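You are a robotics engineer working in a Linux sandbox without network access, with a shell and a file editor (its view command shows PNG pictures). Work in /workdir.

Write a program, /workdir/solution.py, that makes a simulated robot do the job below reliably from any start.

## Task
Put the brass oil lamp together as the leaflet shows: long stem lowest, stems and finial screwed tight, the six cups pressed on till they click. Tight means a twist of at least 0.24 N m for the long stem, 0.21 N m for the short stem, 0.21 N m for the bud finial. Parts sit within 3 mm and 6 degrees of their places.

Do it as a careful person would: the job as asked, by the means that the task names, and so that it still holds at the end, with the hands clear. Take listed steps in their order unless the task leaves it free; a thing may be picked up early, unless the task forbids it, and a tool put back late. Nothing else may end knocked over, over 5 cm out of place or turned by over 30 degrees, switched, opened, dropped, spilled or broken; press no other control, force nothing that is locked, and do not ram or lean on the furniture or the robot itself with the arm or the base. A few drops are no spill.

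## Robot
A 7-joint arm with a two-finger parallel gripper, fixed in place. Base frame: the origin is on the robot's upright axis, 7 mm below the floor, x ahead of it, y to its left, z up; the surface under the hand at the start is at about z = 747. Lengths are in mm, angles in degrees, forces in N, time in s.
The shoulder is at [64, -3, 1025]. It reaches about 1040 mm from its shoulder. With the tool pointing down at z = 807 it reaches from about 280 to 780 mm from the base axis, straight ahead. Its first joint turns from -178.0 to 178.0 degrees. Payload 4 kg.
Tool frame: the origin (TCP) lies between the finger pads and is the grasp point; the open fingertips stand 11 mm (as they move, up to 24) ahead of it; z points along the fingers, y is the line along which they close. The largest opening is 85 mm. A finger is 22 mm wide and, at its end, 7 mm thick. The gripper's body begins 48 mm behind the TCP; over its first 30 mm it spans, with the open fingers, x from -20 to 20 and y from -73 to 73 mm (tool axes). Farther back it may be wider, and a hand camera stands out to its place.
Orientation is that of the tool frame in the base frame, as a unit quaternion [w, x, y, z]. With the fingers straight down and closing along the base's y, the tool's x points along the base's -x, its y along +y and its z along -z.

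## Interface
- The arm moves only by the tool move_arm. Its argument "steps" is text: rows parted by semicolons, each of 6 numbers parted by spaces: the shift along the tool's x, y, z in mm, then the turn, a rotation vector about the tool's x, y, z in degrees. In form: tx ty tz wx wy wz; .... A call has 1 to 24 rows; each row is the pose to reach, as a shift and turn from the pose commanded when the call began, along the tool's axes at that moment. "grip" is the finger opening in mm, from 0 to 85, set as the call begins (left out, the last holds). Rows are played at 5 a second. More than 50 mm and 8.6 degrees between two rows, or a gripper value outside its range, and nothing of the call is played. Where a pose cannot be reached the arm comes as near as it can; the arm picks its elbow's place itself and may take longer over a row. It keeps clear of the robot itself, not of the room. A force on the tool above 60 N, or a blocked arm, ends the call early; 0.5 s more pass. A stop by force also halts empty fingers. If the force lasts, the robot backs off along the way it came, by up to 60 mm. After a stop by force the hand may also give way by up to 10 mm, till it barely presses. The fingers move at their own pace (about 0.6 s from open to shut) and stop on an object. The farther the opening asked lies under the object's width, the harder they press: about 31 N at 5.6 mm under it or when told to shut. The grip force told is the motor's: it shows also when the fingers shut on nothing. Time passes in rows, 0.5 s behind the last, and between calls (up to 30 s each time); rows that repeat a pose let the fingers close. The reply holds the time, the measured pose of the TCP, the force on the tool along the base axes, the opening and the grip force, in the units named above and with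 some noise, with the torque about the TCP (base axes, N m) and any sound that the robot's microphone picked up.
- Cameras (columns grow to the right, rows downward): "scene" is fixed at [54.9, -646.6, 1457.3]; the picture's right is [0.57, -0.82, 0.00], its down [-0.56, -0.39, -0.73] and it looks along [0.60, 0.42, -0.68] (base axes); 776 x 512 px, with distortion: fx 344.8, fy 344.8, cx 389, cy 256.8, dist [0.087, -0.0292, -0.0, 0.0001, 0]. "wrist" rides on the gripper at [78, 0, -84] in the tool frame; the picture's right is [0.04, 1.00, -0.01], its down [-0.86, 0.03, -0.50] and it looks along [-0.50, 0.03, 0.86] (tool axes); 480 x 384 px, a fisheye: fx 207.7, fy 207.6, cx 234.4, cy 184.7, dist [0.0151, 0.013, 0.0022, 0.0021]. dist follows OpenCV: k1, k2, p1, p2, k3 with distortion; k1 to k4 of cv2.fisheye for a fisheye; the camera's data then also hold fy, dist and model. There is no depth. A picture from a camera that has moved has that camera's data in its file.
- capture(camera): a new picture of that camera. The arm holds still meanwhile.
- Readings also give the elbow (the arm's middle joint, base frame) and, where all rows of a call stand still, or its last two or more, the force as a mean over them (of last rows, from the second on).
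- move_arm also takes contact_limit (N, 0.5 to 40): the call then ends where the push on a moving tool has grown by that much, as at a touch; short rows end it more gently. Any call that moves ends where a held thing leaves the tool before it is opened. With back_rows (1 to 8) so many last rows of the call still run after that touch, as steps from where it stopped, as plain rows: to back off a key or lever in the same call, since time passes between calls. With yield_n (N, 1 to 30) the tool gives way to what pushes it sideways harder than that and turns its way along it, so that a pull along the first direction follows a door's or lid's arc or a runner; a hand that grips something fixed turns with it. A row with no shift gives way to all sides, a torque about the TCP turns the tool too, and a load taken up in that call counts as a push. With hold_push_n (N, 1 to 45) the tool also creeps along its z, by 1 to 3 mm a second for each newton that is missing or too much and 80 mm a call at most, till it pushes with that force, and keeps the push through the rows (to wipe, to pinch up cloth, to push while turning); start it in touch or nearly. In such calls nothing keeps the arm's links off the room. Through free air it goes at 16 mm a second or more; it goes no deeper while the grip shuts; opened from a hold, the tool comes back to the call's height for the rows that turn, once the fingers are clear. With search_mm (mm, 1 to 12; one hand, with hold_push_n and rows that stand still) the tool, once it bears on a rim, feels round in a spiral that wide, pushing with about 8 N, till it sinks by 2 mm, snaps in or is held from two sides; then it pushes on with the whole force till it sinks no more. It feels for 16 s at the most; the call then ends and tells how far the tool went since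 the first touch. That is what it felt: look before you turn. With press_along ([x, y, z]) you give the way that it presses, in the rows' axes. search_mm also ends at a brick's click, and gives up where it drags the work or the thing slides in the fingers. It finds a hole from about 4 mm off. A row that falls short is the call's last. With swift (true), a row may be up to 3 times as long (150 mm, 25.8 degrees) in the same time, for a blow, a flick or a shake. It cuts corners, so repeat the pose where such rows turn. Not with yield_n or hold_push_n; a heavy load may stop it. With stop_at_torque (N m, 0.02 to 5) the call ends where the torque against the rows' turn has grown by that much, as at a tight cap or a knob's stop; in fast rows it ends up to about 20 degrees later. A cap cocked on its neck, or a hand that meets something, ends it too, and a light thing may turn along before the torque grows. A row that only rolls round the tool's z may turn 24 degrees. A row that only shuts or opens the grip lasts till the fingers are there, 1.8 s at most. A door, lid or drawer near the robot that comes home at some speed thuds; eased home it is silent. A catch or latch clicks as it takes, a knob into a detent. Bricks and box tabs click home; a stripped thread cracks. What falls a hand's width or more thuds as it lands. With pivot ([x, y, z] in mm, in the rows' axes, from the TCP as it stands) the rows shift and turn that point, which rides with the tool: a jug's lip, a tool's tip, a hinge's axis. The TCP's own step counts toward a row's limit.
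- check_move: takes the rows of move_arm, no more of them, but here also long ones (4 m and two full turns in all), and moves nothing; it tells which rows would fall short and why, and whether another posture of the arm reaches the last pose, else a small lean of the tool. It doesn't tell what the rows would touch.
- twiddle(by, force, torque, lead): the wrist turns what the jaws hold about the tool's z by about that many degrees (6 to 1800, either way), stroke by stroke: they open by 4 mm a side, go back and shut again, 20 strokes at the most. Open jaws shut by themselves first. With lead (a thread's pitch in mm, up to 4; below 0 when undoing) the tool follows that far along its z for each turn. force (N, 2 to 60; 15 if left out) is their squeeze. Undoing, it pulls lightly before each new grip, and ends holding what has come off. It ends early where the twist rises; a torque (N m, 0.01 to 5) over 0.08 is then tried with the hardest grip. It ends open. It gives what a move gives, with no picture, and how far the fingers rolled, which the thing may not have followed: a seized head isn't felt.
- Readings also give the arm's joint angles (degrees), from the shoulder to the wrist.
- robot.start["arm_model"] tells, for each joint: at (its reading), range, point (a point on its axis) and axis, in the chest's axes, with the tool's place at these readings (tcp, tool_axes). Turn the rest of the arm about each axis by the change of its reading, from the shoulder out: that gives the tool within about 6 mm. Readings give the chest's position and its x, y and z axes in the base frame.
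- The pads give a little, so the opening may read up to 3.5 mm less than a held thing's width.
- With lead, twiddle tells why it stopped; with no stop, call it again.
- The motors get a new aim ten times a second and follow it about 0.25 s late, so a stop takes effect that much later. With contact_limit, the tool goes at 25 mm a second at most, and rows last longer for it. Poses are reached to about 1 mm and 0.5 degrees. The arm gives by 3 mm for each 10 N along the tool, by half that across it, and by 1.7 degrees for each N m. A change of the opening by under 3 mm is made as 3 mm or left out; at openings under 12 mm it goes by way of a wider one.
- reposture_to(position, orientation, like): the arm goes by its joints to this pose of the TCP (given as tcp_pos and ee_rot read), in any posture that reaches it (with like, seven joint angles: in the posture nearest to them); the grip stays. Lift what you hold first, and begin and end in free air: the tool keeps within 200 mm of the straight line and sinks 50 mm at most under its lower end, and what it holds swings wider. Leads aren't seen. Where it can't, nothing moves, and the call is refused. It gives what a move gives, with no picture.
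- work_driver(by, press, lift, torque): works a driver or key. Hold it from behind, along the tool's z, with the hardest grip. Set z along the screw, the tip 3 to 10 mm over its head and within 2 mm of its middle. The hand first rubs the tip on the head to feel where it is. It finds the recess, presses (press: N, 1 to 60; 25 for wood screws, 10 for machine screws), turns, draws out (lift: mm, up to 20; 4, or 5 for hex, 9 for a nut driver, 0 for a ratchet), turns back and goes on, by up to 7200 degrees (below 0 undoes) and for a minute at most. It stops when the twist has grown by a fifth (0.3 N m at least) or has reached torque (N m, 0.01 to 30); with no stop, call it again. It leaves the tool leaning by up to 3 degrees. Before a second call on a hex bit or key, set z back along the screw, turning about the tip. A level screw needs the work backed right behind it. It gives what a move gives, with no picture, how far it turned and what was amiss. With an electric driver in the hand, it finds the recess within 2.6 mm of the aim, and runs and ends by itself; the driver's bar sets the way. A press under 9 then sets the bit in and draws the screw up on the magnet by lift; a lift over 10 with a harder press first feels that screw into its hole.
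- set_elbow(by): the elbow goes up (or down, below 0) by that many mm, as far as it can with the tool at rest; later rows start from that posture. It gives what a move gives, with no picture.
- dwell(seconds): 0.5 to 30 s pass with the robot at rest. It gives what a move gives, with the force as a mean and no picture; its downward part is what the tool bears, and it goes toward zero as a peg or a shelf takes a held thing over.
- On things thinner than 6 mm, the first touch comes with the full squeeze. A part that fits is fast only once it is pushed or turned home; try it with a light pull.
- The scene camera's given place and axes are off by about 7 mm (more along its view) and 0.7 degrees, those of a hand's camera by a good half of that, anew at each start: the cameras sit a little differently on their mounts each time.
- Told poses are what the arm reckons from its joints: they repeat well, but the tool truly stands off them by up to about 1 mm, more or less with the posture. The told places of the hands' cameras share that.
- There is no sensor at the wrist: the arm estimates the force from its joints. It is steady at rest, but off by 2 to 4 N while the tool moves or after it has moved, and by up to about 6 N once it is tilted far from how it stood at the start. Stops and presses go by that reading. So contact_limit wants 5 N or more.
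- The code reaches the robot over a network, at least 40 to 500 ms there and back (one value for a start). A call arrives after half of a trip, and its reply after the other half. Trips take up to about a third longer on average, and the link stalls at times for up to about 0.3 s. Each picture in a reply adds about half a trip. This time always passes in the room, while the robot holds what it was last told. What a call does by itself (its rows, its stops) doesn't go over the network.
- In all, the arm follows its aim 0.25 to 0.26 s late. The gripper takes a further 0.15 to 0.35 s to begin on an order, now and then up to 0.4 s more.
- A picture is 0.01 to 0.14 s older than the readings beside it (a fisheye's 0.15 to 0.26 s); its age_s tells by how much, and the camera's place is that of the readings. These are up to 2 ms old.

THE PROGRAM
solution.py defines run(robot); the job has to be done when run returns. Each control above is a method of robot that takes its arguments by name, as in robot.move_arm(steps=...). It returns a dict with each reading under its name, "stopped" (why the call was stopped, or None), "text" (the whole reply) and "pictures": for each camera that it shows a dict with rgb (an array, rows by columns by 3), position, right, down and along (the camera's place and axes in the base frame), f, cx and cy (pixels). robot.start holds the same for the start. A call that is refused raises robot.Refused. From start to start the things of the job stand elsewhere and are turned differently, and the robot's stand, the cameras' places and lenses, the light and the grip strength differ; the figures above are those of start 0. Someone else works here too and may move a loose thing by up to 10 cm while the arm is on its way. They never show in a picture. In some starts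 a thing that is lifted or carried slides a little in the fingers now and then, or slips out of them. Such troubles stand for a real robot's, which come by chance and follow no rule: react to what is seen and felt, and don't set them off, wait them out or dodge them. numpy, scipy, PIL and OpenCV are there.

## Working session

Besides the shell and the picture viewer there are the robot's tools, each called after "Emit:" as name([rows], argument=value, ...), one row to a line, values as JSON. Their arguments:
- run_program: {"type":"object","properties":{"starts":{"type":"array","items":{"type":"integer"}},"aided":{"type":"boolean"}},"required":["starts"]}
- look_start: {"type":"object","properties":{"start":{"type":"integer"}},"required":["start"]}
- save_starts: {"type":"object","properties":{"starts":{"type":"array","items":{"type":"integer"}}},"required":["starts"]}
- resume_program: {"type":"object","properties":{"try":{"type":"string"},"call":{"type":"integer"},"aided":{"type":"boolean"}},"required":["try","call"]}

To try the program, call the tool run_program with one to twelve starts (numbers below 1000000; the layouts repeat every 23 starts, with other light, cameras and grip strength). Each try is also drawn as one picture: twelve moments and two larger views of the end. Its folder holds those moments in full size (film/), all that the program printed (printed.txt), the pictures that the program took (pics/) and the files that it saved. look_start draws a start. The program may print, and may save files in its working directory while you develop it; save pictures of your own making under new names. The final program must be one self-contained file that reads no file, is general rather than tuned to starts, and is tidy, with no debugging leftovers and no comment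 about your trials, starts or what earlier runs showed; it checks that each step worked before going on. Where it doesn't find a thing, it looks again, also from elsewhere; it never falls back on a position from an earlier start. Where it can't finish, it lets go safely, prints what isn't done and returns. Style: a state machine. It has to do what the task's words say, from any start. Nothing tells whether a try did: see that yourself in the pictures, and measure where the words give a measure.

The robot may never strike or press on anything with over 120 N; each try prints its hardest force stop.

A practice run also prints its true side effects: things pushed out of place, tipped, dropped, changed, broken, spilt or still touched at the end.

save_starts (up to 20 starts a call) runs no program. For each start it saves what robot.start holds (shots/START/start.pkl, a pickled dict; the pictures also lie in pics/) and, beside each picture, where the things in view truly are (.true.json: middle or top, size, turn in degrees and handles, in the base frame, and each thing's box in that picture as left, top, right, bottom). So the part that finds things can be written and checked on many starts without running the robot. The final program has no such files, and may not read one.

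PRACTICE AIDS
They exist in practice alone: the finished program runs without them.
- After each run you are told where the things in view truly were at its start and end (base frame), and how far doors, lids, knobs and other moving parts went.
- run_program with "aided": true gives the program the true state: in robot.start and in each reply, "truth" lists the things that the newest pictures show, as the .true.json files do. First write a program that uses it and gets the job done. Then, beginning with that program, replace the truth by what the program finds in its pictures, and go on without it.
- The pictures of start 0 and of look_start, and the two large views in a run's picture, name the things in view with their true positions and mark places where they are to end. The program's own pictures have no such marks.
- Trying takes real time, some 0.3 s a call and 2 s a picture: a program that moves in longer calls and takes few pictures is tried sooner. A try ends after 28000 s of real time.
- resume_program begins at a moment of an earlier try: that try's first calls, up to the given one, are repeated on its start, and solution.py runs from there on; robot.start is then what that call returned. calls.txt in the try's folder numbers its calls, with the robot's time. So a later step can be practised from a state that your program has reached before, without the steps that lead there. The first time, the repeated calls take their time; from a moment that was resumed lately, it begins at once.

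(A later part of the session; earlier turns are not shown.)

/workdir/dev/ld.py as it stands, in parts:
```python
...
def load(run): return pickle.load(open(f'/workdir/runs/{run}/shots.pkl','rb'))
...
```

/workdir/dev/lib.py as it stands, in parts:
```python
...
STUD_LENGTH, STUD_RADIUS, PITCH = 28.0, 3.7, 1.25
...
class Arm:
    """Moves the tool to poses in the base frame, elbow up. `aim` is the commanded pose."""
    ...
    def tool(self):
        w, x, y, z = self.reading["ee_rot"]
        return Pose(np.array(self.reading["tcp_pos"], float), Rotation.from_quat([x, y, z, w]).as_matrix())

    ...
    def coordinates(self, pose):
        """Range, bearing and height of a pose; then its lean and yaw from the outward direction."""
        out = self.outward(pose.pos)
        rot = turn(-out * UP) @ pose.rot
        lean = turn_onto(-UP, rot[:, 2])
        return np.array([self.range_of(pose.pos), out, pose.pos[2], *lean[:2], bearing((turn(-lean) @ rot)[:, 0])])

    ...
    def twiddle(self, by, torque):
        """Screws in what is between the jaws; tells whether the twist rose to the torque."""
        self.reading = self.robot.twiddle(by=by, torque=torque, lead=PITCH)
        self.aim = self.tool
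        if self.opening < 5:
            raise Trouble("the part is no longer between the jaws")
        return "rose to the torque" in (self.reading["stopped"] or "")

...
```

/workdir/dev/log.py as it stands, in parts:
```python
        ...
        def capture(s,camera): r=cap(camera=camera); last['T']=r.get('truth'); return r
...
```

Emit:
run_program(starts=[115,116,117,118,119,120,121,122,123,5001,5002,5003])

```text
start 115: the program ran to its end; ended at 1191 s after 508 calls; force stops 0; side effects: none; picture: runs/051_start115/film.png
truly, at the start (base frame, mm): lamp foot middle [622.0, 259.0, 779.0], turned -126.0 degrees; drip pan middle [565.0, 439.0, 755.0], turned -85.0 degrees; branch ring middle [777.0, 492.0, 755.0], turned -68.0 degrees; crown dish middle [770.0, 114.0, 755.0], turned -122.0 degrees; long stem middle [576.0, 679.0, 789.0], turned -133.0 degrees; short stem middle [734.0, 43.0, 782.0], turned -79.0 degrees; bud finial middle [554.0, 532.0, 773.0], turned -108.0 degrees; oil cup middle [584.0, 95.0, 760.0], turned -111.0 degrees; oil cup middle [430.0, 89.0, 760.0], turned -69.0 degrees; oil cup middle [521.0, -53.0, 760.0], turned -101.0 degrees; oil cup middle [664.0, 123.0, 760.0], turned -88.0 degrees; oil cup middle [645.0, 43.0, 760.0], turned -77.0 degrees; oil cup middle [734.0, -87.0, 760.0], turned -103.0 degrees
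truly, at the end (base frame, mm): lamp foot middle [523.0, 240.0, 779.0], turned 57.0 degrees; drip pan middle [523.0, 240.0, 793.0], turned 173.0 degrees; branch ring middle [523.0, 241.0, 868.0], turned -86.0 degrees; crown dish middle [523.0, 241.0, 928.0], turned -117.0 degrees; long stem middle [523.0, 240.0, 844.0], turned -179.0 degrees; short stem middle [523.0, 240.0, 911.0], turned -10.0 degrees; bud finial middle [523.0, 240.0, 963.0], turned 11.0 degrees; oil cup middle [574.0, 276.0, 878.0], turned -158.0 degrees; oil cup middle [579.0, 214.0, 878.0], turned -137.0 degrees; oil cup middle [467.0, 268.0, 878.0], turned 92.0 degrees; oil cup middle [519.0, 303.0, 878.0], turned 17.0 degrees; oil cup middle [527.0, 179.0, 878.0], turned 163.0 degrees; oil cup middle [471.0, 206.0, 878.0], turned -27.0 degrees
The long stem took a twist of 0.51 N m.
SET_DOWN: stopped in row 4: the held thing left the tool; the commanded pose is now the measured one
The short stem took a twist of 0.58 N m.
The bud finial took a twist of 0.54 N m.
PICK: the oil cup is no longer in its place
The lamp is put together.

start 116: the program ran to its end; ended at 1020 s after 452 calls; force stops 0; side effects: none; picture: runs/051_start116/film.png
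truly, at the start (base frame, mm): lamp foot middle [614.0, 313.0, 775.0], turned -90.0 degrees; drip pan middle [529.0, 455.0, 750.0], turned -98.0 degrees; branch ring middle [747.0, 504.0, 750.0], turned -80.0 degrees; crown dish middle [697.0, 98.0, 750.0], turned -105.0 degrees; long stem middle [721.0, 36.0, 786.0], turned -127.0 degrees; short stem middle [662.0, 585.0, 778.0], turned -125.0 degrees; bud finial middle [463.0, 556.0, 769.0], turned -71.0 degrees; oil cup middle [476.0, 218.0, 755.0], turned -87.0 degrees; oil cup middle [510.0, 82.0, 755.0], turned -101.0 degrees; oil cup middle [499.0, -38.0, 755.0], turned -91.0 degrees; oil cup middle [600.0, 172.0, 755.0], turned -94.0 degrees; oil cup middle [599.0, 49.0, 755.0], turned -119.0 degrees; oil cup middle [759.0, -44.0, 755.0], turned -50.0 degrees
truly, at the end (base frame, mm): lamp foot middle [480.0, 299.0, 775.0], turned -126.0 degrees; drip pan middle [480.0, 298.0, 790.0], turned -107.0 degrees; branch ring middle [480.0, 299.0, 871.0], turned -90.0 degrees; crown dish middle [479.0, 299.0, 936.0], turned -94.0 degrees; long stem middle [480.0, 299.0, 845.0], turned -134.0 degrees; short stem middle [480.0, 299.0, 917.0], turned -174.0 degrees; bud finial middle [480.0, 299.0, 973.0], turned -20.0 degrees; oil cup middle [480.0, 365.0, 882.0], turned -8.0 degrees; oil cup middle [538.0, 265.0, 882.0], turned -110.0 degrees; oil cup middle [480.0, 232.0, 882.0], turned 152.0 degrees; oil cup middle [538.0, 332.0, 882.0], turned -50.0 degrees; oil cup middle [422.0, 332.0, 882.0], turned 58.0 degrees; oil cup middle [422.0, 265.0, 882.0], turned 131.0 degrees
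FIND_FOOT: the views of the kit do not agree
The long stem took a twist of 0.80 N m.
The short stem took a twist of 0.53 N m.
The bud finial took a twist of 0.59 N m.
The lamp is put together.

start 117: the program ran to its end; ended at 956 s after 451 calls; force stops 0; side effects: none; picture: runs/051_start117/film.png
truly, at the start (base frame, mm): lamp foot middle [589.0, 330.0, 778.0], turned -41.0 degrees; drip pan middle [489.0, 511.0, 755.0], turned -63.0 degrees; branch ring middle [697.0, 611.0, 755.0], turned -79.0 degrees; crown dish middle [656.0, 6.0, 755.0], turned -104.0 degrees; long stem middle [492.0, 609.0, 788.0], turned -94.0 degrees; short stem middle [582.0, 710.0, 781.0], turned -112.0 degrees; bud finial middle [731.0, 74.0, 772.0], turned -110.0 degrees; oil cup middle [534.0, 221.0, 759.0], turned -74.0 degrees; oil cup middle [500.0, 166.0, 759.0], turned -80.0 degrees; oil cup middle [614.0, 96.0, 759.0], turned -46.0 degrees; oil cup middle [667.0, 187.0, 759.0], turned -94.0 degrees; oil cup middle [746.0, 200.0, 759.0], turned -59.0 degrees; oil cup middle [572.0, 46.0, 759.0], turned -85.0 degrees
truly, at the end (base frame, mm): lamp foot middle [440.0, 341.0, 778.0], turned -170.0 degrees; drip pan middle [439.0, 341.0, 792.0], turned -70.0 degrees; branch ring middle [440.0, 341.0, 866.0], turned -105.0 degrees; crown dish middle [440.0, 340.0, 926.0], turned -69.0 degrees; long stem middle [440.0, 341.0, 842.0], turned -53.0 degrees; short stem middle [440.0, 341.0, 909.0], turned -73.0 degrees; bud finial middle [440.0, 341.0, 960.0], turned -172.0 degrees; oil cup middle [499.0, 357.0, 876.0], turned -100.0 degrees; oil cup middle [456.0, 400.0, 876.0], turned -2.0 degrees; oil cup middle [397.0, 384.0, 876.0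], turned 117.0 degrees; oil cup middle [484.0, 298.0, 876.0], turned 176.0 degrees; oil cup middle [381.0, 325.0, 876.0], turned -39.0 degrees; oil cup middle [425.0, 282.0, 876.0], turned 138.0 degrees
The long stem took a twist of 0.69 N m.
PICK: the branch ring is no longer in its place
The short stem took a twist of 0.56 N m.
The bud finial took a twist of 0.58 N m.
The lamp is put together.

start 118: the program ran to its end; ended at 1082 s after 440 calls; force stops 0; side effects: none; picture: runs/051_start118/film.png
truly, at the start (base frame, mm): lamp foot middle [694.0, 176.0, 780.0], turned -115.0 degrees; drip pan middle [834.0, 365.0, 754.0], turned -109.0 degrees; branch ring middle [638.0, 354.0, 754.0], turned -66.0 degrees; crown dish middle [763.0, 22.0, 754.0], turned -134.0 degrees; long stem middle [700.0, -102.0, 791.0], turned -137.0 degrees; short stem middle [634.0, 486.0, 783.0], turned -84.0 degrees; bud finial middle [526.0, 404.0, 774.0], turned -105.0 degrees; oil cup middle [483.0, 90.0, 758.0], turned -78.0 degrees; oil cup middle [496.0, 12.0, 758.0], turned -65.0 degrees; oil cup middle [421.0, -55.0, 758.0], turned -100.0 degrees; oil cup middle [582.0, 53.0, 758.0], turned -78.0 degrees; oil cup middle [587.0, -46.0, 758.0], turned -98.0 degrees; oil cup middle [528.0, -131.0, 758.0], turned -126.0 degrees
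truly, at the end (base frame, mm): lamp foot middle [514.0, 162.0, 780.0], turned 15.0 degrees; drip pan middle [514.0, 163.0, 795.0], turned 164.0 degrees; branch ring middle [514.0, 162.0, 878.0], turned -83.0 degrees; crown dish middle [513.0, 162.0, 944.0], turned -123.0 degrees; long stem middle [514.0, 162.0, 851.0], turned 133.0 degrees; short stem middle [514.0, 162.0, 926.0], turned -153.0 degrees; bud finial middle [514.0, 162.0, 983.0], turned -109.0 degrees; oil cup middle [505.0, 230.0, 889.0], turned -25.0 degrees; oil cup middle [577.0, 135.0, 889.0], turned -124.0 degrees; oil cup middle [451.0, 189.0, 889.0], turned 30.0 degrees; oil cup middle [568.0, 203.0, 889.0], turned -80.0 degrees; oil cup middle [522.0, 94.0, 889.0], turned 148.0 degrees; oil cup middle [459.0, 121.0, 889.0], turned 139.0 degrees
SCREW: the part is no longer between the jaws
The long stem took a twist of 0.60 N m.
The short stem took a twist of 0.53 N m.
The bud finial took a twist of 0.58 N m.
The lamp is put together.

start 119: the program ran to its end; ended at 956 s after 417 calls; force stops 0; side effects: none; picture: runs/051_start119/film.png
truly, at the start (base frame, mm): lamp foot middle [608.0, 270.0, 774.0], turned -88.0 degrees; drip pan middle [526.0, 484.0, 748.0], turned -78.0 degrees; branch ring middle [701.0, 483.0, 748.0], turned -67.0 degrees; crown dish middle [463.0, 121.0, 748.0], turned -47.0 degrees; long stem middle [605.0, 667.0, 785.0], turned -87.0 degrees; short stem middle [676.0, -13.0, 777.0], turned -79.0 degrees; bud finial middle [394.0, 558.0, 767.0], turned -89.0 degrees; oil cup middle [419.0, 268.0, 752.0], turned -106.0 degrees; oil cup middle [750.0, 207.0, 752.0], turned -95.0 degrees; oil cup middle [494.0, -52.0, 752.0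], turned -131.0 degrees; oil cup middle [606.0, 142.0, 752.0], turned -89.0 degrees; oil cup middle [657.0, 68.0, 752.0], turned -93.0 degrees; oil cup middle [607.0, -18.0, 752.0], turned -94.0 degrees
truly, at the end (base frame, mm): lamp foot middle [491.0, 289.0, 774.0], turned -178.0 degrees; drip pan middle [491.0, 289.0, 789.0], turned -89.0 degrees; branch ring middle [491.0, 289.0, 872.0], turned -73.0 degrees; crown dish middle [491.0, 289.0, 938.0], turned -35.0 degrees; long stem middle [491.0, 289.0, 845.0], turned 20.0 degrees; short stem middle [491.0, 289.0, 919.0], turned 72.0 degrees; bud finial middle [491.0, 289.0, 976.0], turned 112.0 degrees; oil cup middle [557.0, 273.0, 882.0], turned 172.0 degrees; oil cup middle [471.0, 354.0, 882.0], turned 29.0 degrees; oil cup middle [444.0, 240.0, 883.0], turned 134.0 degrees; oil cup middle [538.0, 339.0, 882.0], turned -23.0 degrees; oil cup middle [510.0, 224.0, 883.0], turned 153.0 degrees; oil cup middle [425.0, 305.0, 883.0], turned 108.0 degrees
The long stem took a twist of 0.75 N m.
The short stem took a twist of 0.73 N m.
The bud finial took a twist of 0.53 N m.
The lamp is put together.

start 120: the program ran to its end; ended at 1222 s after 588 calls; force stops 0; side effects: none; picture: runs/051_start120/film.png
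truly, at the start (base frame, mm): lamp foot middle [607.0, 348.0, 771.0], turned -82.0 degrees; drip pan middle [672.0, 573.0, 744.0], turned -86.0 degrees; branch ring middle [493.0, 500.0, 744.0], turned 132.0 degrees; crown dish middle [752.0, 199.0, 744.0], turned -56.0 degrees; long stem middle [590.0, 729.0, 783.0], turned -42.0 degrees; short stem middle [469.0, 637.0, 774.0], turned -83.0 degrees; bud finial middle [721.0, 59.0, 765.0], turned -68.0 degrees; oil cup middle [476.0, 182.0, 749.0], turned -71.0 degrees; oil cup middle [484.0, 112.0, 749.0], turned -85.0 degrees; oil cup middle [418.0, 25.0, 749.0], turned -127.0 degrees; oil cup middle [617.0, 201.0, 749.0], turned -98.0 degrees; oil cup middle [613.0, 91.0, 749.0], turned -100.0 degrees; oil cup middle [529.0, -26.0, 749.0], turned -66.0 degrees
truly, at the end (base frame, mm): lamp foot middle [470.0, 308.0, 771.0], turned -175.0 degrees; drip pan middle [471.0, 308.0, 787.0], turned -95.0 degrees; branch ring middle [471.0, 308.0, 873.0], turned 116.0 degrees; crown dish middle [470.0, 308.0, 941.0], turned -44.0 degrees; long stem middle [470.0, 308.0, 845.0], turned 135.0 degrees; short stem middle [470.0, 308.0, 922.0], turned 67.0 degrees; bud finial middle [470.0, 308.0, 981.0], turned -109.0 degrees; oil cup middle [440.0, 372.0, 884.0], turned -51.0 degrees; oil cup middle [541.0, 303.0, 884.0], turned -76.0 degrees; oil cup middle [400.0, 313.0, 884.0], turned 77.0 degrees; oil cup middle [510.0, 367.0, 884.0], turned -27.0 degrees; oil cup middle [502.0, 245.0, 884.0], turned 156.0 degrees; oil cup middle [431.0, 250.0, 884.0], turned -108.0 degrees
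The long stem took a twist of 0.66 N m.
The short stem took a twist of 0.57 N m.
The bud finial took a twist of 0.55 N m.
ALIGN: stopped in row 10: the held thing left the tool; the commanded pose is now the measured one
The lamp is put together.

start 121: the program ran to its end; ended at 998 s after 448 calls; force stops 0; side effects: none; picture: runs/051_start121/film.png
truly, at the start (base frame, mm): lamp foot middle [620.0, 376.0, 783.0], turned -84.0 degrees; drip pan middle [745.0, 591.0, 758.0], turned -82.0 degrees; branch ring middle [531.0, 528.0, 758.0], turned -38.0 degrees; crown dish middle [696.0, 234.0, 758.0], turned -104.0 degrees; long stem middle [431.0, 604.0, 794.0], turned -65.0 degrees; short stem middle [480.0, 615.0, 786.0], turned -37.0 degrees; bud finial middle [696.0, 84.0, 777.0], turned -115.0 degrees; oil cup middle [484.0, 301.0, 763.0], turned -116.0 degrees; oil cup middle [463.0, 123.0, 763.0], turned -101.0 degrees; oil cup middle [539.0, -13.0, 763.0], turned -76.0 degrees; oil cup middle [624.0, 218.0, 763.0], turned -104.0 degrees; oil cup middle [625.0, 84.0, 763.0], turned -79.0 degrees; oil cup middle [555.0, 161.0, 763.0], turned -82.0 degrees
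truly, at the end (base frame, mm): lamp foot middle [472.0, 316.0, 783.0], turned 137.0 degrees; drip pan middle [472.0, 316.0, 798.0], turned -94.0 degrees; branch ring middle [472.0, 316.0, 877.0], turned -53.0 degrees; crown dish middle [472.0, 315.0, 940.0], turned -101.0 degrees; long stem middle [472.0, 316.0, 851.0], turned 178.0 degrees; short stem middle [472.0, 316.0, 922.0], turned -167.0 degrees; bud finial middle [472.0, 316.0, 977.0], turned 83.0 degrees; oil cup middle [511.0, 264.0, 887.0], turned 124.0 degrees; oil cup middle [433.0, 368.0, 887.0], turned 42.0 degrees; oil cup middle [447.0, 256.0, 887.0], turned -153.0 degrees; oil cup middle [537.0, 324.0, 887.0], turned -149.0 degrees; oil cup middle [407.0, 308.0, 887.0], turned 132.0 degrees; oil cup middle [497.0, 376.0, 887.0], turned -66.0 degrees
The long stem took a twist of 0.65 N m.
The short stem took a twist of 0.53 N m.
The bud finial took a twist of 0.54 N m.
The lamp is put together.

start 122: the program ran to its end; ended at 1142 s after 550 calls; force stops 0; side effects: none; picture: runs/051_start122/film.png
truly, at the start (base frame, mm): lamp foot middle [408.0, -466.0, 776.0], turned -131.0 degrees; drip pan middle [672.0, -412.0, 751.0], turned -125.0 degrees; branch ring middle [369.0, -285.0, 751.0], turned -145.0 degrees; crown dish middle [354.0, -674.0, 751.0], turned -127.0 degrees; long stem middle [387.0, -788.0, 788.0], turned -96.0 degrees; short stem middle [433.0, -162.0, 780.0], turned -121.0 degrees; bud finial middle [716.0, -291.0, 770.0], turned -84.0 degrees; oil cup middle [263.0, -400.0, 755.0], turned -120.0 degrees; oil cup middle [226.0, -529.0, 755.0], turned -170.0 degrees; oil cup middle [86.0, -519.0, 755.0], turned -113.0 degrees; oil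 cup middle [331.0, -552.0, 755.0], turned -118.0 degrees; oil cup middle [263.0, -650.0, 755.0], turned -137.0 degrees; oil cup middle [195.0, -666.0, 755.0], turned -156.0 degrees
truly, at the end (base frame, mm): lamp foot middle [429.0, -361.0, 776.0], turned -132.0 degrees; drip pan middle [429.0, -362.0, 792.0], turned -70.0 degrees; branch ring middle [429.0, -362.0, 874.0], turned -159.0 degrees; crown dish middle [430.0, -361.0, 939.0], turned -130.0 degrees; long stem middle [429.0, -361.0, 847.0], turned 137.0 degrees; short stem middle [429.0, -361.0, 921.0], turned -15.0 degrees; bud finial middle [429.0, -361.0, 977.0], turned -26.0 degrees; oil cup middle [482.0, -404.0, 885.0], turned -126.0 degrees; oil cup middle [492.0, -337.0, 885.0], turned -119.0 degrees; oil cup middle [439.0, -295.0, 885.0], turned 89.0 degrees; oil cup middle [419.0, -429.0, 885.0], turned -176.0 degrees; oil cup middle [366.0, -386.0, 885.0], turned -46.0 degrees; oil cup middle [376.0, -319.0, 885.0], turned 95.0 degrees
The long stem took a twist of 0.61 N m.
PICK: the branch ring is no longer in its place
The short stem took a twist of 0.61 N m.
The bud finial took a twist of 0.62 N m.
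ALIGN: stopped in row 11: the held thing left the tool; the commanded pose is now the measured one
The lamp is put together.

start 123: the program ran to its end; ended at 1393 s after 533 calls; force stops 0; side effects: none; picture: runs/051_start123/film.png
truly, at the start (base frame, mm): lamp foot middle [648.0, 384.0, 780.0], turned -93.0 degrees; drip pan middle [448.0, 619.0, 753.0], turned -66.0 degrees; branch ring middle [629.0, 628.0, 753.0], turned -76.0 degrees; crown dish middle [699.0, 226.0, 753.0], turned -94.0 degrees; long stem middle [326.0, 562.0, 792.0], turned -56.0 degrees; short stem middle [728.0, 127.0, 783.0], turned -116.0 degrees; bud finial middle [413.0, 778.0, 774.0], turned -57.0 degrees; oil cup middle [433.0, 314.0, 758.0], turned -60.0 degrees; oil cup middle [485.0, 262.0, 758.0], turned -59.0 degrees; oil cup middle [430.0, 174.0, 758.0], turned -96.0 degrees; oil cup middle [596.0, 243.0, 758.0], turned -72.0 degrees; oil cup middle [525.0, 121.0, 758.0], turned -111.0 degrees; oil cup middle [704.0, 71.0, 758.0], turned -39.0 degrees
truly, at the end (base frame, mm): lamp foot middle [362.0, 393.0, 780.0], turned -80.0 degrees; drip pan middle [361.0, 393.0, 796.0], turned 26.0 degrees; branch ring middle [361.0, 392.0, 882.0], turned -78.0 degrees; crown dish middle [361.0, 392.0, 951.0], turned -68.0 degrees; long stem middle [362.0, 393.0, 854.0], turned -177.0 degrees; short stem middle [362.0, 393.0, 931.0], turned 54.0 degrees; bud finial middle [362.0, 393.0, 990.0], turned 0.0 degrees; oil cup middle [294.0, 414.0, 893.0], turned 129.0 degrees; oil cup middle [414.0, 440.0, 893.0], turned -83.0 degrees; oil cup middle [347.0, 462.0, 893.0], turned 13.0 degrees; oil cup middle [429.0, 370.0, 893.0], turned -81.0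 degrees; oil cup middle [376.0, 323.0, 893.0], turned 122.0 degrees; oil cup middle [309.0, 345.0, 893.0], turned -149.0 degrees
The long stem took a twist of 0.67 N m.
The short stem took a twist of 0.62 N m.
The bud finial took a twist of 0.57 N m.
PICK: the oil cup is no longer in its place
The lamp is put together.

start 5001: the program ran to its end; ended at 1109 s after 521 calls; force stops 0; side effects: none; picture: runs/051_start5001/film.png
truly, at the start (base frame, mm): lamp foot middle [510.0, 370.0, 778.0], turned -74.0 degrees; drip pan middle [610.0, 629.0, 752.0], turned -79.0 degrees; branch ring middle [470.0, 568.0, 752.0], turned -81.0 degrees; crown dish middle [404.0, 88.0, 752.0], turned -85.0 degrees; long stem middle [401.0, 683.0, 789.0], turned -96.0 degrees; short stem middle [593.0, 775.0, 781.0], turned -87.0 degrees; bud finial middle [743.0, 167.0, 772.0], turned -71.0 degrees; oil cup middle [398.0, 249.0, 757.0], turned -78.0 degrees; oil cup middle [511.0, 178.0, 757.0], turned -73.0 degrees; oil cup middle [561.0, 256.0, 757.0], turned -106.0 degrees; oil cup middle [655.0, 238.0, 757.0], turned -58.0 degrees; oil cup middle [545.0, 118.0, 757.0], turned -93.0 degrees; oil cup middle [533.0, 34.0, 757.0], turned -100.0 degrees
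truly, at the end (base frame, mm): lamp foot middle [360.0, 407.0, 778.0], turned 169.0 degrees; drip pan middle [360.0, 407.0, 793.0], turned -80.0 degrees; branch ring middle [360.0, 407.0, 876.0], turned -84.0 degrees; crown dish middle [360.0, 407.0, 942.0], turned -48.0 degrees; long stem middle [360.0, 407.0, 849.0], turned 63.0 degrees; short stem middle [360.0, 407.0, 924.0], turned 57.0 degrees; bud finial middle [360.0, 407.0, 981.0], turned -172.0 degrees; oil cup middle [415.0, 448.0, 887.0], turned -66.0 degrees; oil cup middle [423.0, 380.0, 887.0], turned -122.0 degrees; oil cup middle [353.0, 475.0, 887.0], turned -2.0 degrees; oil cup middle [298.0, 435.0, 887.0], turned 47.0 degrees; oil cup middle [368.0, 339.0, 887.0], turned 136.0 degrees; oil cup middle [305.0, 367.0, 887.0], turned -49.0 degrees
The long stem took a twist of 0.61 N m.
The short stem took a twist of 0.70 N m.
ALIGN: stopped in row 5: the held thing left the tool; the commanded pose is now the measured one
The bud finial took a twist of 0.53 N m.
ALIGN: stopped in row 6: the held thing left the tool; the commanded pose is now the measured one
The lamp is put together.

start 5002: the program ran to its end; ended at 1053 s after 483 calls; force stops 0; side effects: none; picture: runs/051_start5002/film.png
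truly, at the start (base frame, mm): lamp foot middle [336.0, -542.0, 766.0], turned -135.0 degrees; drip pan middle [603.0, -465.0, 742.0], turned -131.0 degrees; branch ring middle [371.0, -283.0, 742.0], turned 178.0 degrees; crown dish middle [234.0, -680.0, 742.0], turned -121.0 degrees; long stem middle [288.0, -800.0, 777.0], turned -122.0 degrees; short stem middle [467.0, -224.0, 769.0], turned -110.0 degrees; bud finial middle [713.0, -315.0, 761.0], turned -175.0 degrees; oil cup middle [276.0, -730.0, 746.0], turned -113.0 degrees; oil cup middle [107.0, -517.0, 746.0], turned -137.0 degrees; oil cup middle [109.0, -650.0, 746.0], turned -123.0 degrees; oil cup middle [167.0, -580.0, 746.0], turned -153.0 degrees; oil cup middle [265.0, -401.0, 746.0], turned -173.0 degrees; oil cup middle [29.0, -689.0, 746.0], turned -114.0 degrees
truly, at the end (base frame, mm): lamp foot middle [302.0, -462.0, 766.0], turned 148.0 degrees; drip pan middle [302.0, -462.0, 781.0], turned -156.0 degrees; branch ring middle [303.0, -462.0, 860.0], turned 154.0 degrees; crown dish middle [302.0, -461.0, 923.0], turned -118.0 degrees; long stem middle [302.0, -462.0, 834.0], turned 83.0 degrees; short stem middle [302.0, -462.0, 905.0], turned 46.0 degrees; bud finial middle [302.0, -462.0, 959.0], turned -134.0 degrees; oil cup middle [244.0, -433.0, 870.0], turned 82.0 degrees; oil cup middle [249.0, -498.0, 870.0], turned 132.0 degrees; oil cup middle [357.0, -426.0, 870.0], turned 30.0 degrees; oil cup middle [307.0, -527.0, 870.0], turned 167.0 degrees; oil cup middle [361.0, -490.0, 870.0], turned -103.0 degrees; oil cup middle [298.0, -397.0, 870.0], turned 40.0 degrees
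The long stem took a twist of 0.79 N m.
The short stem took a twist of 0.77 N m.
The bud finial took a twist of 0.74 N m.
The lamp is put together.

start 5003: the program ran to its end; ended at 1035 s after 435 calls; force stops 0; side effects: none; picture: runs/051_start5003/film.png
truly, at the start (base frame, mm): lamp foot middle [675.0, 133.0, 771.0], turned -94.0 degrees; drip pan middle [625.0, 327.0, 746.0], turned -109.0 degrees; branch ring middle [826.0, 355.0, 746.0], turned -100.0 degrees; crown dish middle [569.0, -219.0, 746.0], turned -66.0 degrees; long stem middle [619.0, 513.0, 782.0], turned -114.0 degrees; short stem middle [820.0, 460.0, 774.0], turned -84.0 degrees; bud finial middle [724.0, -123.0, 765.0], turned -127.0 degrees; oil cup middle [555.0, 2.0, 751.0], turned -83.0 degrees; oil cup middle [490.0, -25.0, 751.0], turned -147.0 degrees; oil cup middle [509.0, -80.0, 751.0], turned -130.0 degrees; oil cup middle [618.0, -18.0, 751.0], turned -100.0 degrees; oil cup middle [630.0, -101.0, 751.0], turned -87.0 degrees; oil cup middle [727.0, -68.0, 751.0], turned -130.0 degrees
truly, at the end (base frame, mm): lamp foot middle [551.0, 173.0, 771.0], turned 47.0 degrees; drip pan middle [551.0, 172.0, 786.0], turned 126.0 degrees; branch ring middle [551.0, 173.0, 867.0], turned -151.0 degrees; crown dish middle [551.0, 172.0, 931.0], turned -41.0 degrees; long stem middle [551.0, 173.0, 841.0], turned -96.0 degrees; short stem middle [551.0, 173.0, 913.0], turned -5.0 degrees; bud finial middle [551.0, 173.0, 968.0], turned 14.0 degrees; oil cup middle [609.0, 204.0, 877.0], turned -84.0 degrees; oil cup middle [553.0, 239.0, 877.0], turned 10.0 degrees; oil cup middle [550.0, 106.0, 877.0], turned 117.0 degrees; oil cup middle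 [608.0, 138.0, 877.0], turned -165.0 degrees; oil cup middle [494.0, 207.0, 877.0], turned 103.0 degrees; oil cup middle [493.0, 141.0, 877.0], turned 115.0 degrees
The long stem took a twist of 0.62 N m.
The short stem took a twist of 0.54 N m.
The bud finial took a twist of 0.57 N m.
The lamp is put together.
```

```bash
cd /workdir; grep -n -E "twiddle|set_elbow" runs/051_start118/calls.txt | head -14; n=$(grep -m1 twiddle runs/051_start118/calls.txt | cut -d' ' -f1); awk -v n=$n '$1>=n-6 && $1<=n+32' runs/051_start118/calls.txt | tr '\n' ';'; echo; ls runs/051_start118/film | tr '\n' ' '; python3 - <<'E'
import json,glob
for p in sorted(glob.glob('/workdir/runs/051_start118/pics/*_wrist.json'))[15:36]:
    d=json.load(open(p)); print(p[-14:-11],[round(x) for x in d['position']],end='; ')
E
```

```text
60:60 97.6 s set_elbow
128:128 260.0 s twiddle
130:130 263.1 s set_elbow
133:133 333.4 s twiddle
138:138 342.1 s set_elbow
145:145 394.5 s twiddle
186:186 446.0 s set_elbow
229:229 570.9 s twiddle
231:231 573.7 s set_elbow
234:234 599.8 s twiddle
291:291 742.7 s twiddle
293:293 745.9 s set_elbow
296:296 808.4 s twiddle
298:298 811.5 s set_elbow
122 198.2 s move_arm;123 199.2 s move_arm;124 200.2 s move_arm;125 201.0 s move_arm;126 202.4 s move_arm;127 207.5 s move_arm;128 260.0 s twiddle;129 261.5 s move_arm;130 263.1 s set_elbow;131 268.5 s move_arm;132 270.9 s move_arm;133 333.4 s twiddle;134 334.2 s move_arm;135 335.7 s move_arm;136 337.5 s move_arm;137 340.1 s move_arm;138 342.1 s set_elbow;139 342.2 s capture;140 343.5 s move_arm;141 344.3 s move_arm;142 348.5 s move_arm;143 349.9 s move_arm;144 352.9 s move_arm;145 394.5 s twiddle;146 395.7 s move_arm;147 396.5 s move_arm;148 397.3 s move_arm;149 398.1 s move_arm;150 399.0 s move_arm;151 400.6 s move_arm;152 401.6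 s move_arm;153 402.6 s move_arm;154 403.4 s move_arm;155 404.2 s move_arm;156 405.0 s move_arm;157 406.1 s move_arm;158 407.5 s move_arm;159 409.3 s move_arm;160 411.5 s move_arm;
00_0s.png 01_22s.png 02_62s.png 03_96s.png 04_123s.png 05_162s.png 06_207s.png 07_394s.png 08_490s.png 09_672s.png 10_900s.png 11_1082s.png 038 [556, 101, 894]; 044 [557, 101, 859]; 047 [724, 6, 893]; 055 [765, 191, 937]; 061 [765, 191, 894]; 071 [453, 133, 937]; 075 [657, 56, 893]; 082 [656, 55, 859]; 085 [753, 92, 894]; 092 [850, 367, 910]; 097 [851, 368, 881]; 101 [484, 511, 915]; 108 [520, 554, 884]; 113 [522, 555, 852]; 117 [493, 207, 983]; 128 [772, -118, 959]; 132 [771, -117, 876]; 136 [519, 172, 1006]; 165 [537, 196, 1022]; 189 [545, 167, 1022]; 191 [570, 10, 893]; 
```

View /workdir/runs/051_start118/film.png

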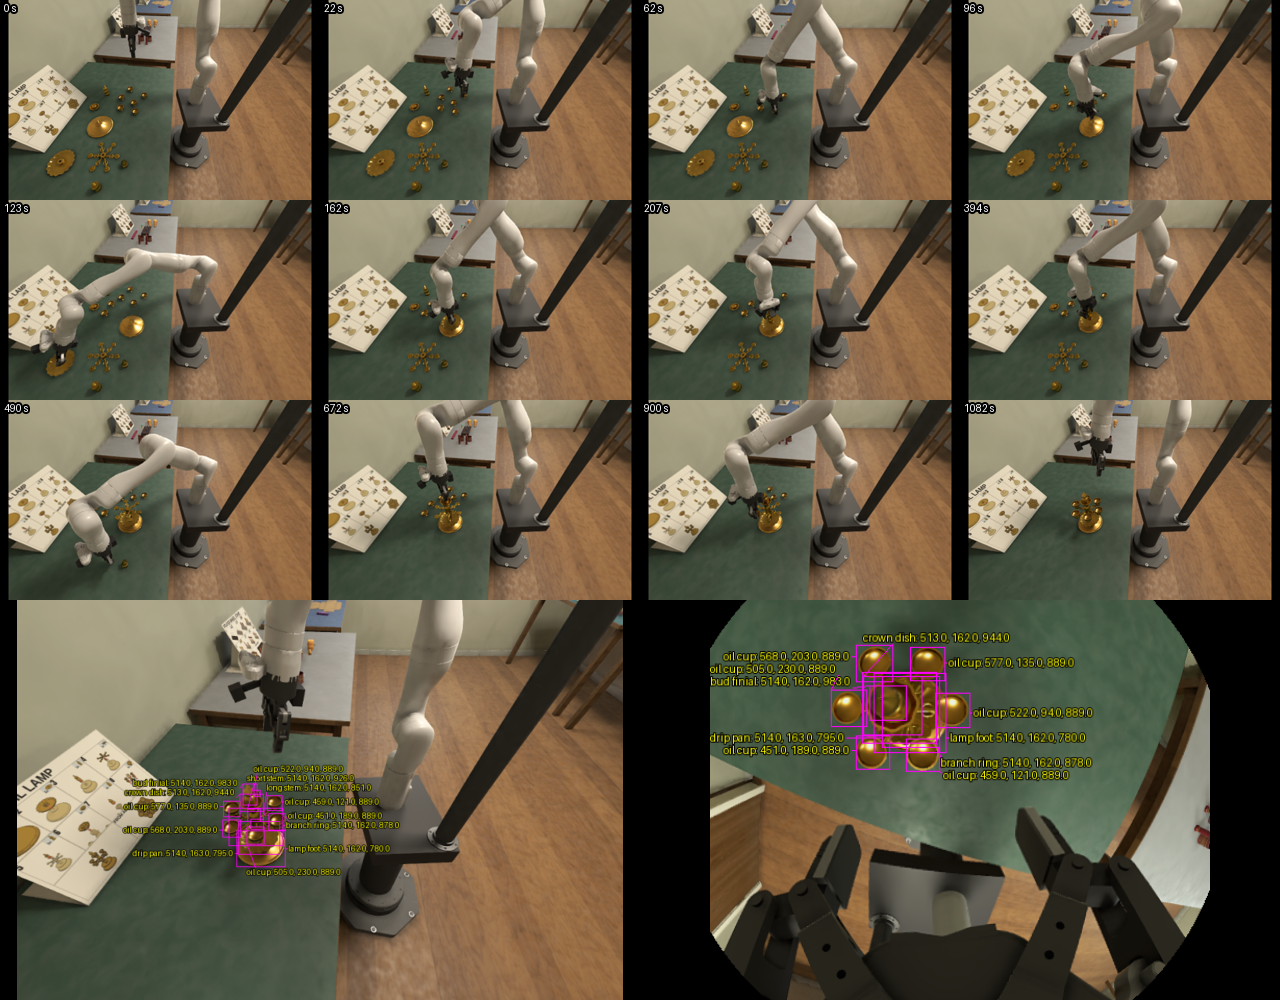

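```bash
cd /workdir; cp solution.py dev/final_v1.py; cat dev/lib.py > solution.py; cat >> solution.py <<'E'
np.set_printoptions(precision=1, suppress=True, linewidth=200)
def run(robot):
    a=Arm.__new__(Arm); a.robot=robot; a.reading=robot.start; a.shoulder=np.array([60,-3,1025.]); a.aim=a.tool; a.clicked=False
    def st(l):
        T=[(t['centre'],t['tilt'],t['yaw']) for t in robot.capture(camera='scene')['truth'] if t['name'] in('lamp foot','long stem')]
        print(l,a.tool.pos,a.coordinates(a.tool)[3:],a.reading['joint angles'],a.opening,a.reading.get('fingers rolled'),a.reading['stopped'],T)
    print(a.tool.pos,a.coordinates(a.tool)[3:],a.reading['joint angles'],a.opening)
    a.reading=robot.twiddle(by=800.0,torque=1.4*0.24,lead=PITCH); st('800')
E
```

```text
(no output)
```

Emit:
resume_program(try="051_start118", call=132, aided=true)

```text
start 118: the program ran to its end; ended at 339 s after 2 calls; force stops 0; side effects: none; picture: runs/052_start118/film.png
truly, at the start (base frame, mm): lamp foot middle [694.0, 176.0, 780.0], turned -115.0 degrees; drip pan middle [834.0, 365.0, 754.0], turned -109.0 degrees; branch ring middle [638.0, 354.0, 754.0], turned -66.0 degrees; crown dish middle [763.0, 22.0, 754.0], turned -134.0 degrees; long stem middle [700.0, -102.0, 791.0], turned -137.0 degrees; short stem middle [634.0, 486.0, 783.0], turned -84.0 degrees; bud finial middle [526.0, 404.0, 774.0], turned -105.0 degrees; oil cup middle [483.0, 90.0, 758.0], turned -78.0 degrees; oil cup middle [496.0, 12.0, 758.0], turned -65.0 degrees; oil cup middle [421.0, -55.0, 758.0], turned -100.0 degrees; oil cup middle [582.0, 53.0, 758.0], turned -78.0 degrees; oil cup middle [587.0, -46.0, 758.0], turned -98.0 degrees; oil cup middle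 [528.0, -131.0, 758.0], turned -126.0 degrees
truly, at the end (base frame, mm): lamp foot middle [505.0, 187.0, 780.0], turned -171.0 degrees; drip pan middle [505.0, 186.0, 795.0], turned -23.0 degrees; branch ring middle [638.0, 354.0, 754.0], turned -66.0 degrees; crown dish middle [763.0, 22.0, 754.0], turned -134.0 degrees; long stem middle [505.0, 187.0, 851.0], turned -49.0 degrees; short stem middle [634.0, 486.0, 783.0], turned -84.0 degrees; bud finial middle [526.0, 404.0, 774.0], turned -105.0 degrees; oil cup middle [649.0, 10.0, 758.0], turned -90.0 degrees; oil cup middle [496.0, 12.0, 758.0], turned -65.0 degrees; oil cup middle [421.0, -55.0, 758.0], turned -100.0 degrees; oil cup middle [680.0, 90.0, 758.0], turned -78.0 degrees; oil cup middle [587.0, -46.0, 758.0], turned -98.0 degrees; oil cup middle [528.0, -131.0, 758.0], turned -126.0 degrees
[502.9 187.7 860.8] [-0.  -0.2 89.7] [-6.5, 45.1, -49.9, 94.0, 38.9, 59.6, 57.5] 42.4
800 [505.4 186.5 850.9] [ -0.    0.6 -58.2] [47.2, 40.4, 39.7, 95.6, -29.9, 55.7, -31.9] 51.2 487.0 None [([505.0, 187.0, 780.0], 0, -171.0), ([505.0, 187.0, 851.0], 0, -49.0)]
```

```bash
cd /workdir; cp dev/final_v1.py solution.py; cmp solution.py runs/051_start5003/solution.py && cmp solution.py dev/lib.py && echo same
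```

```text
same
```

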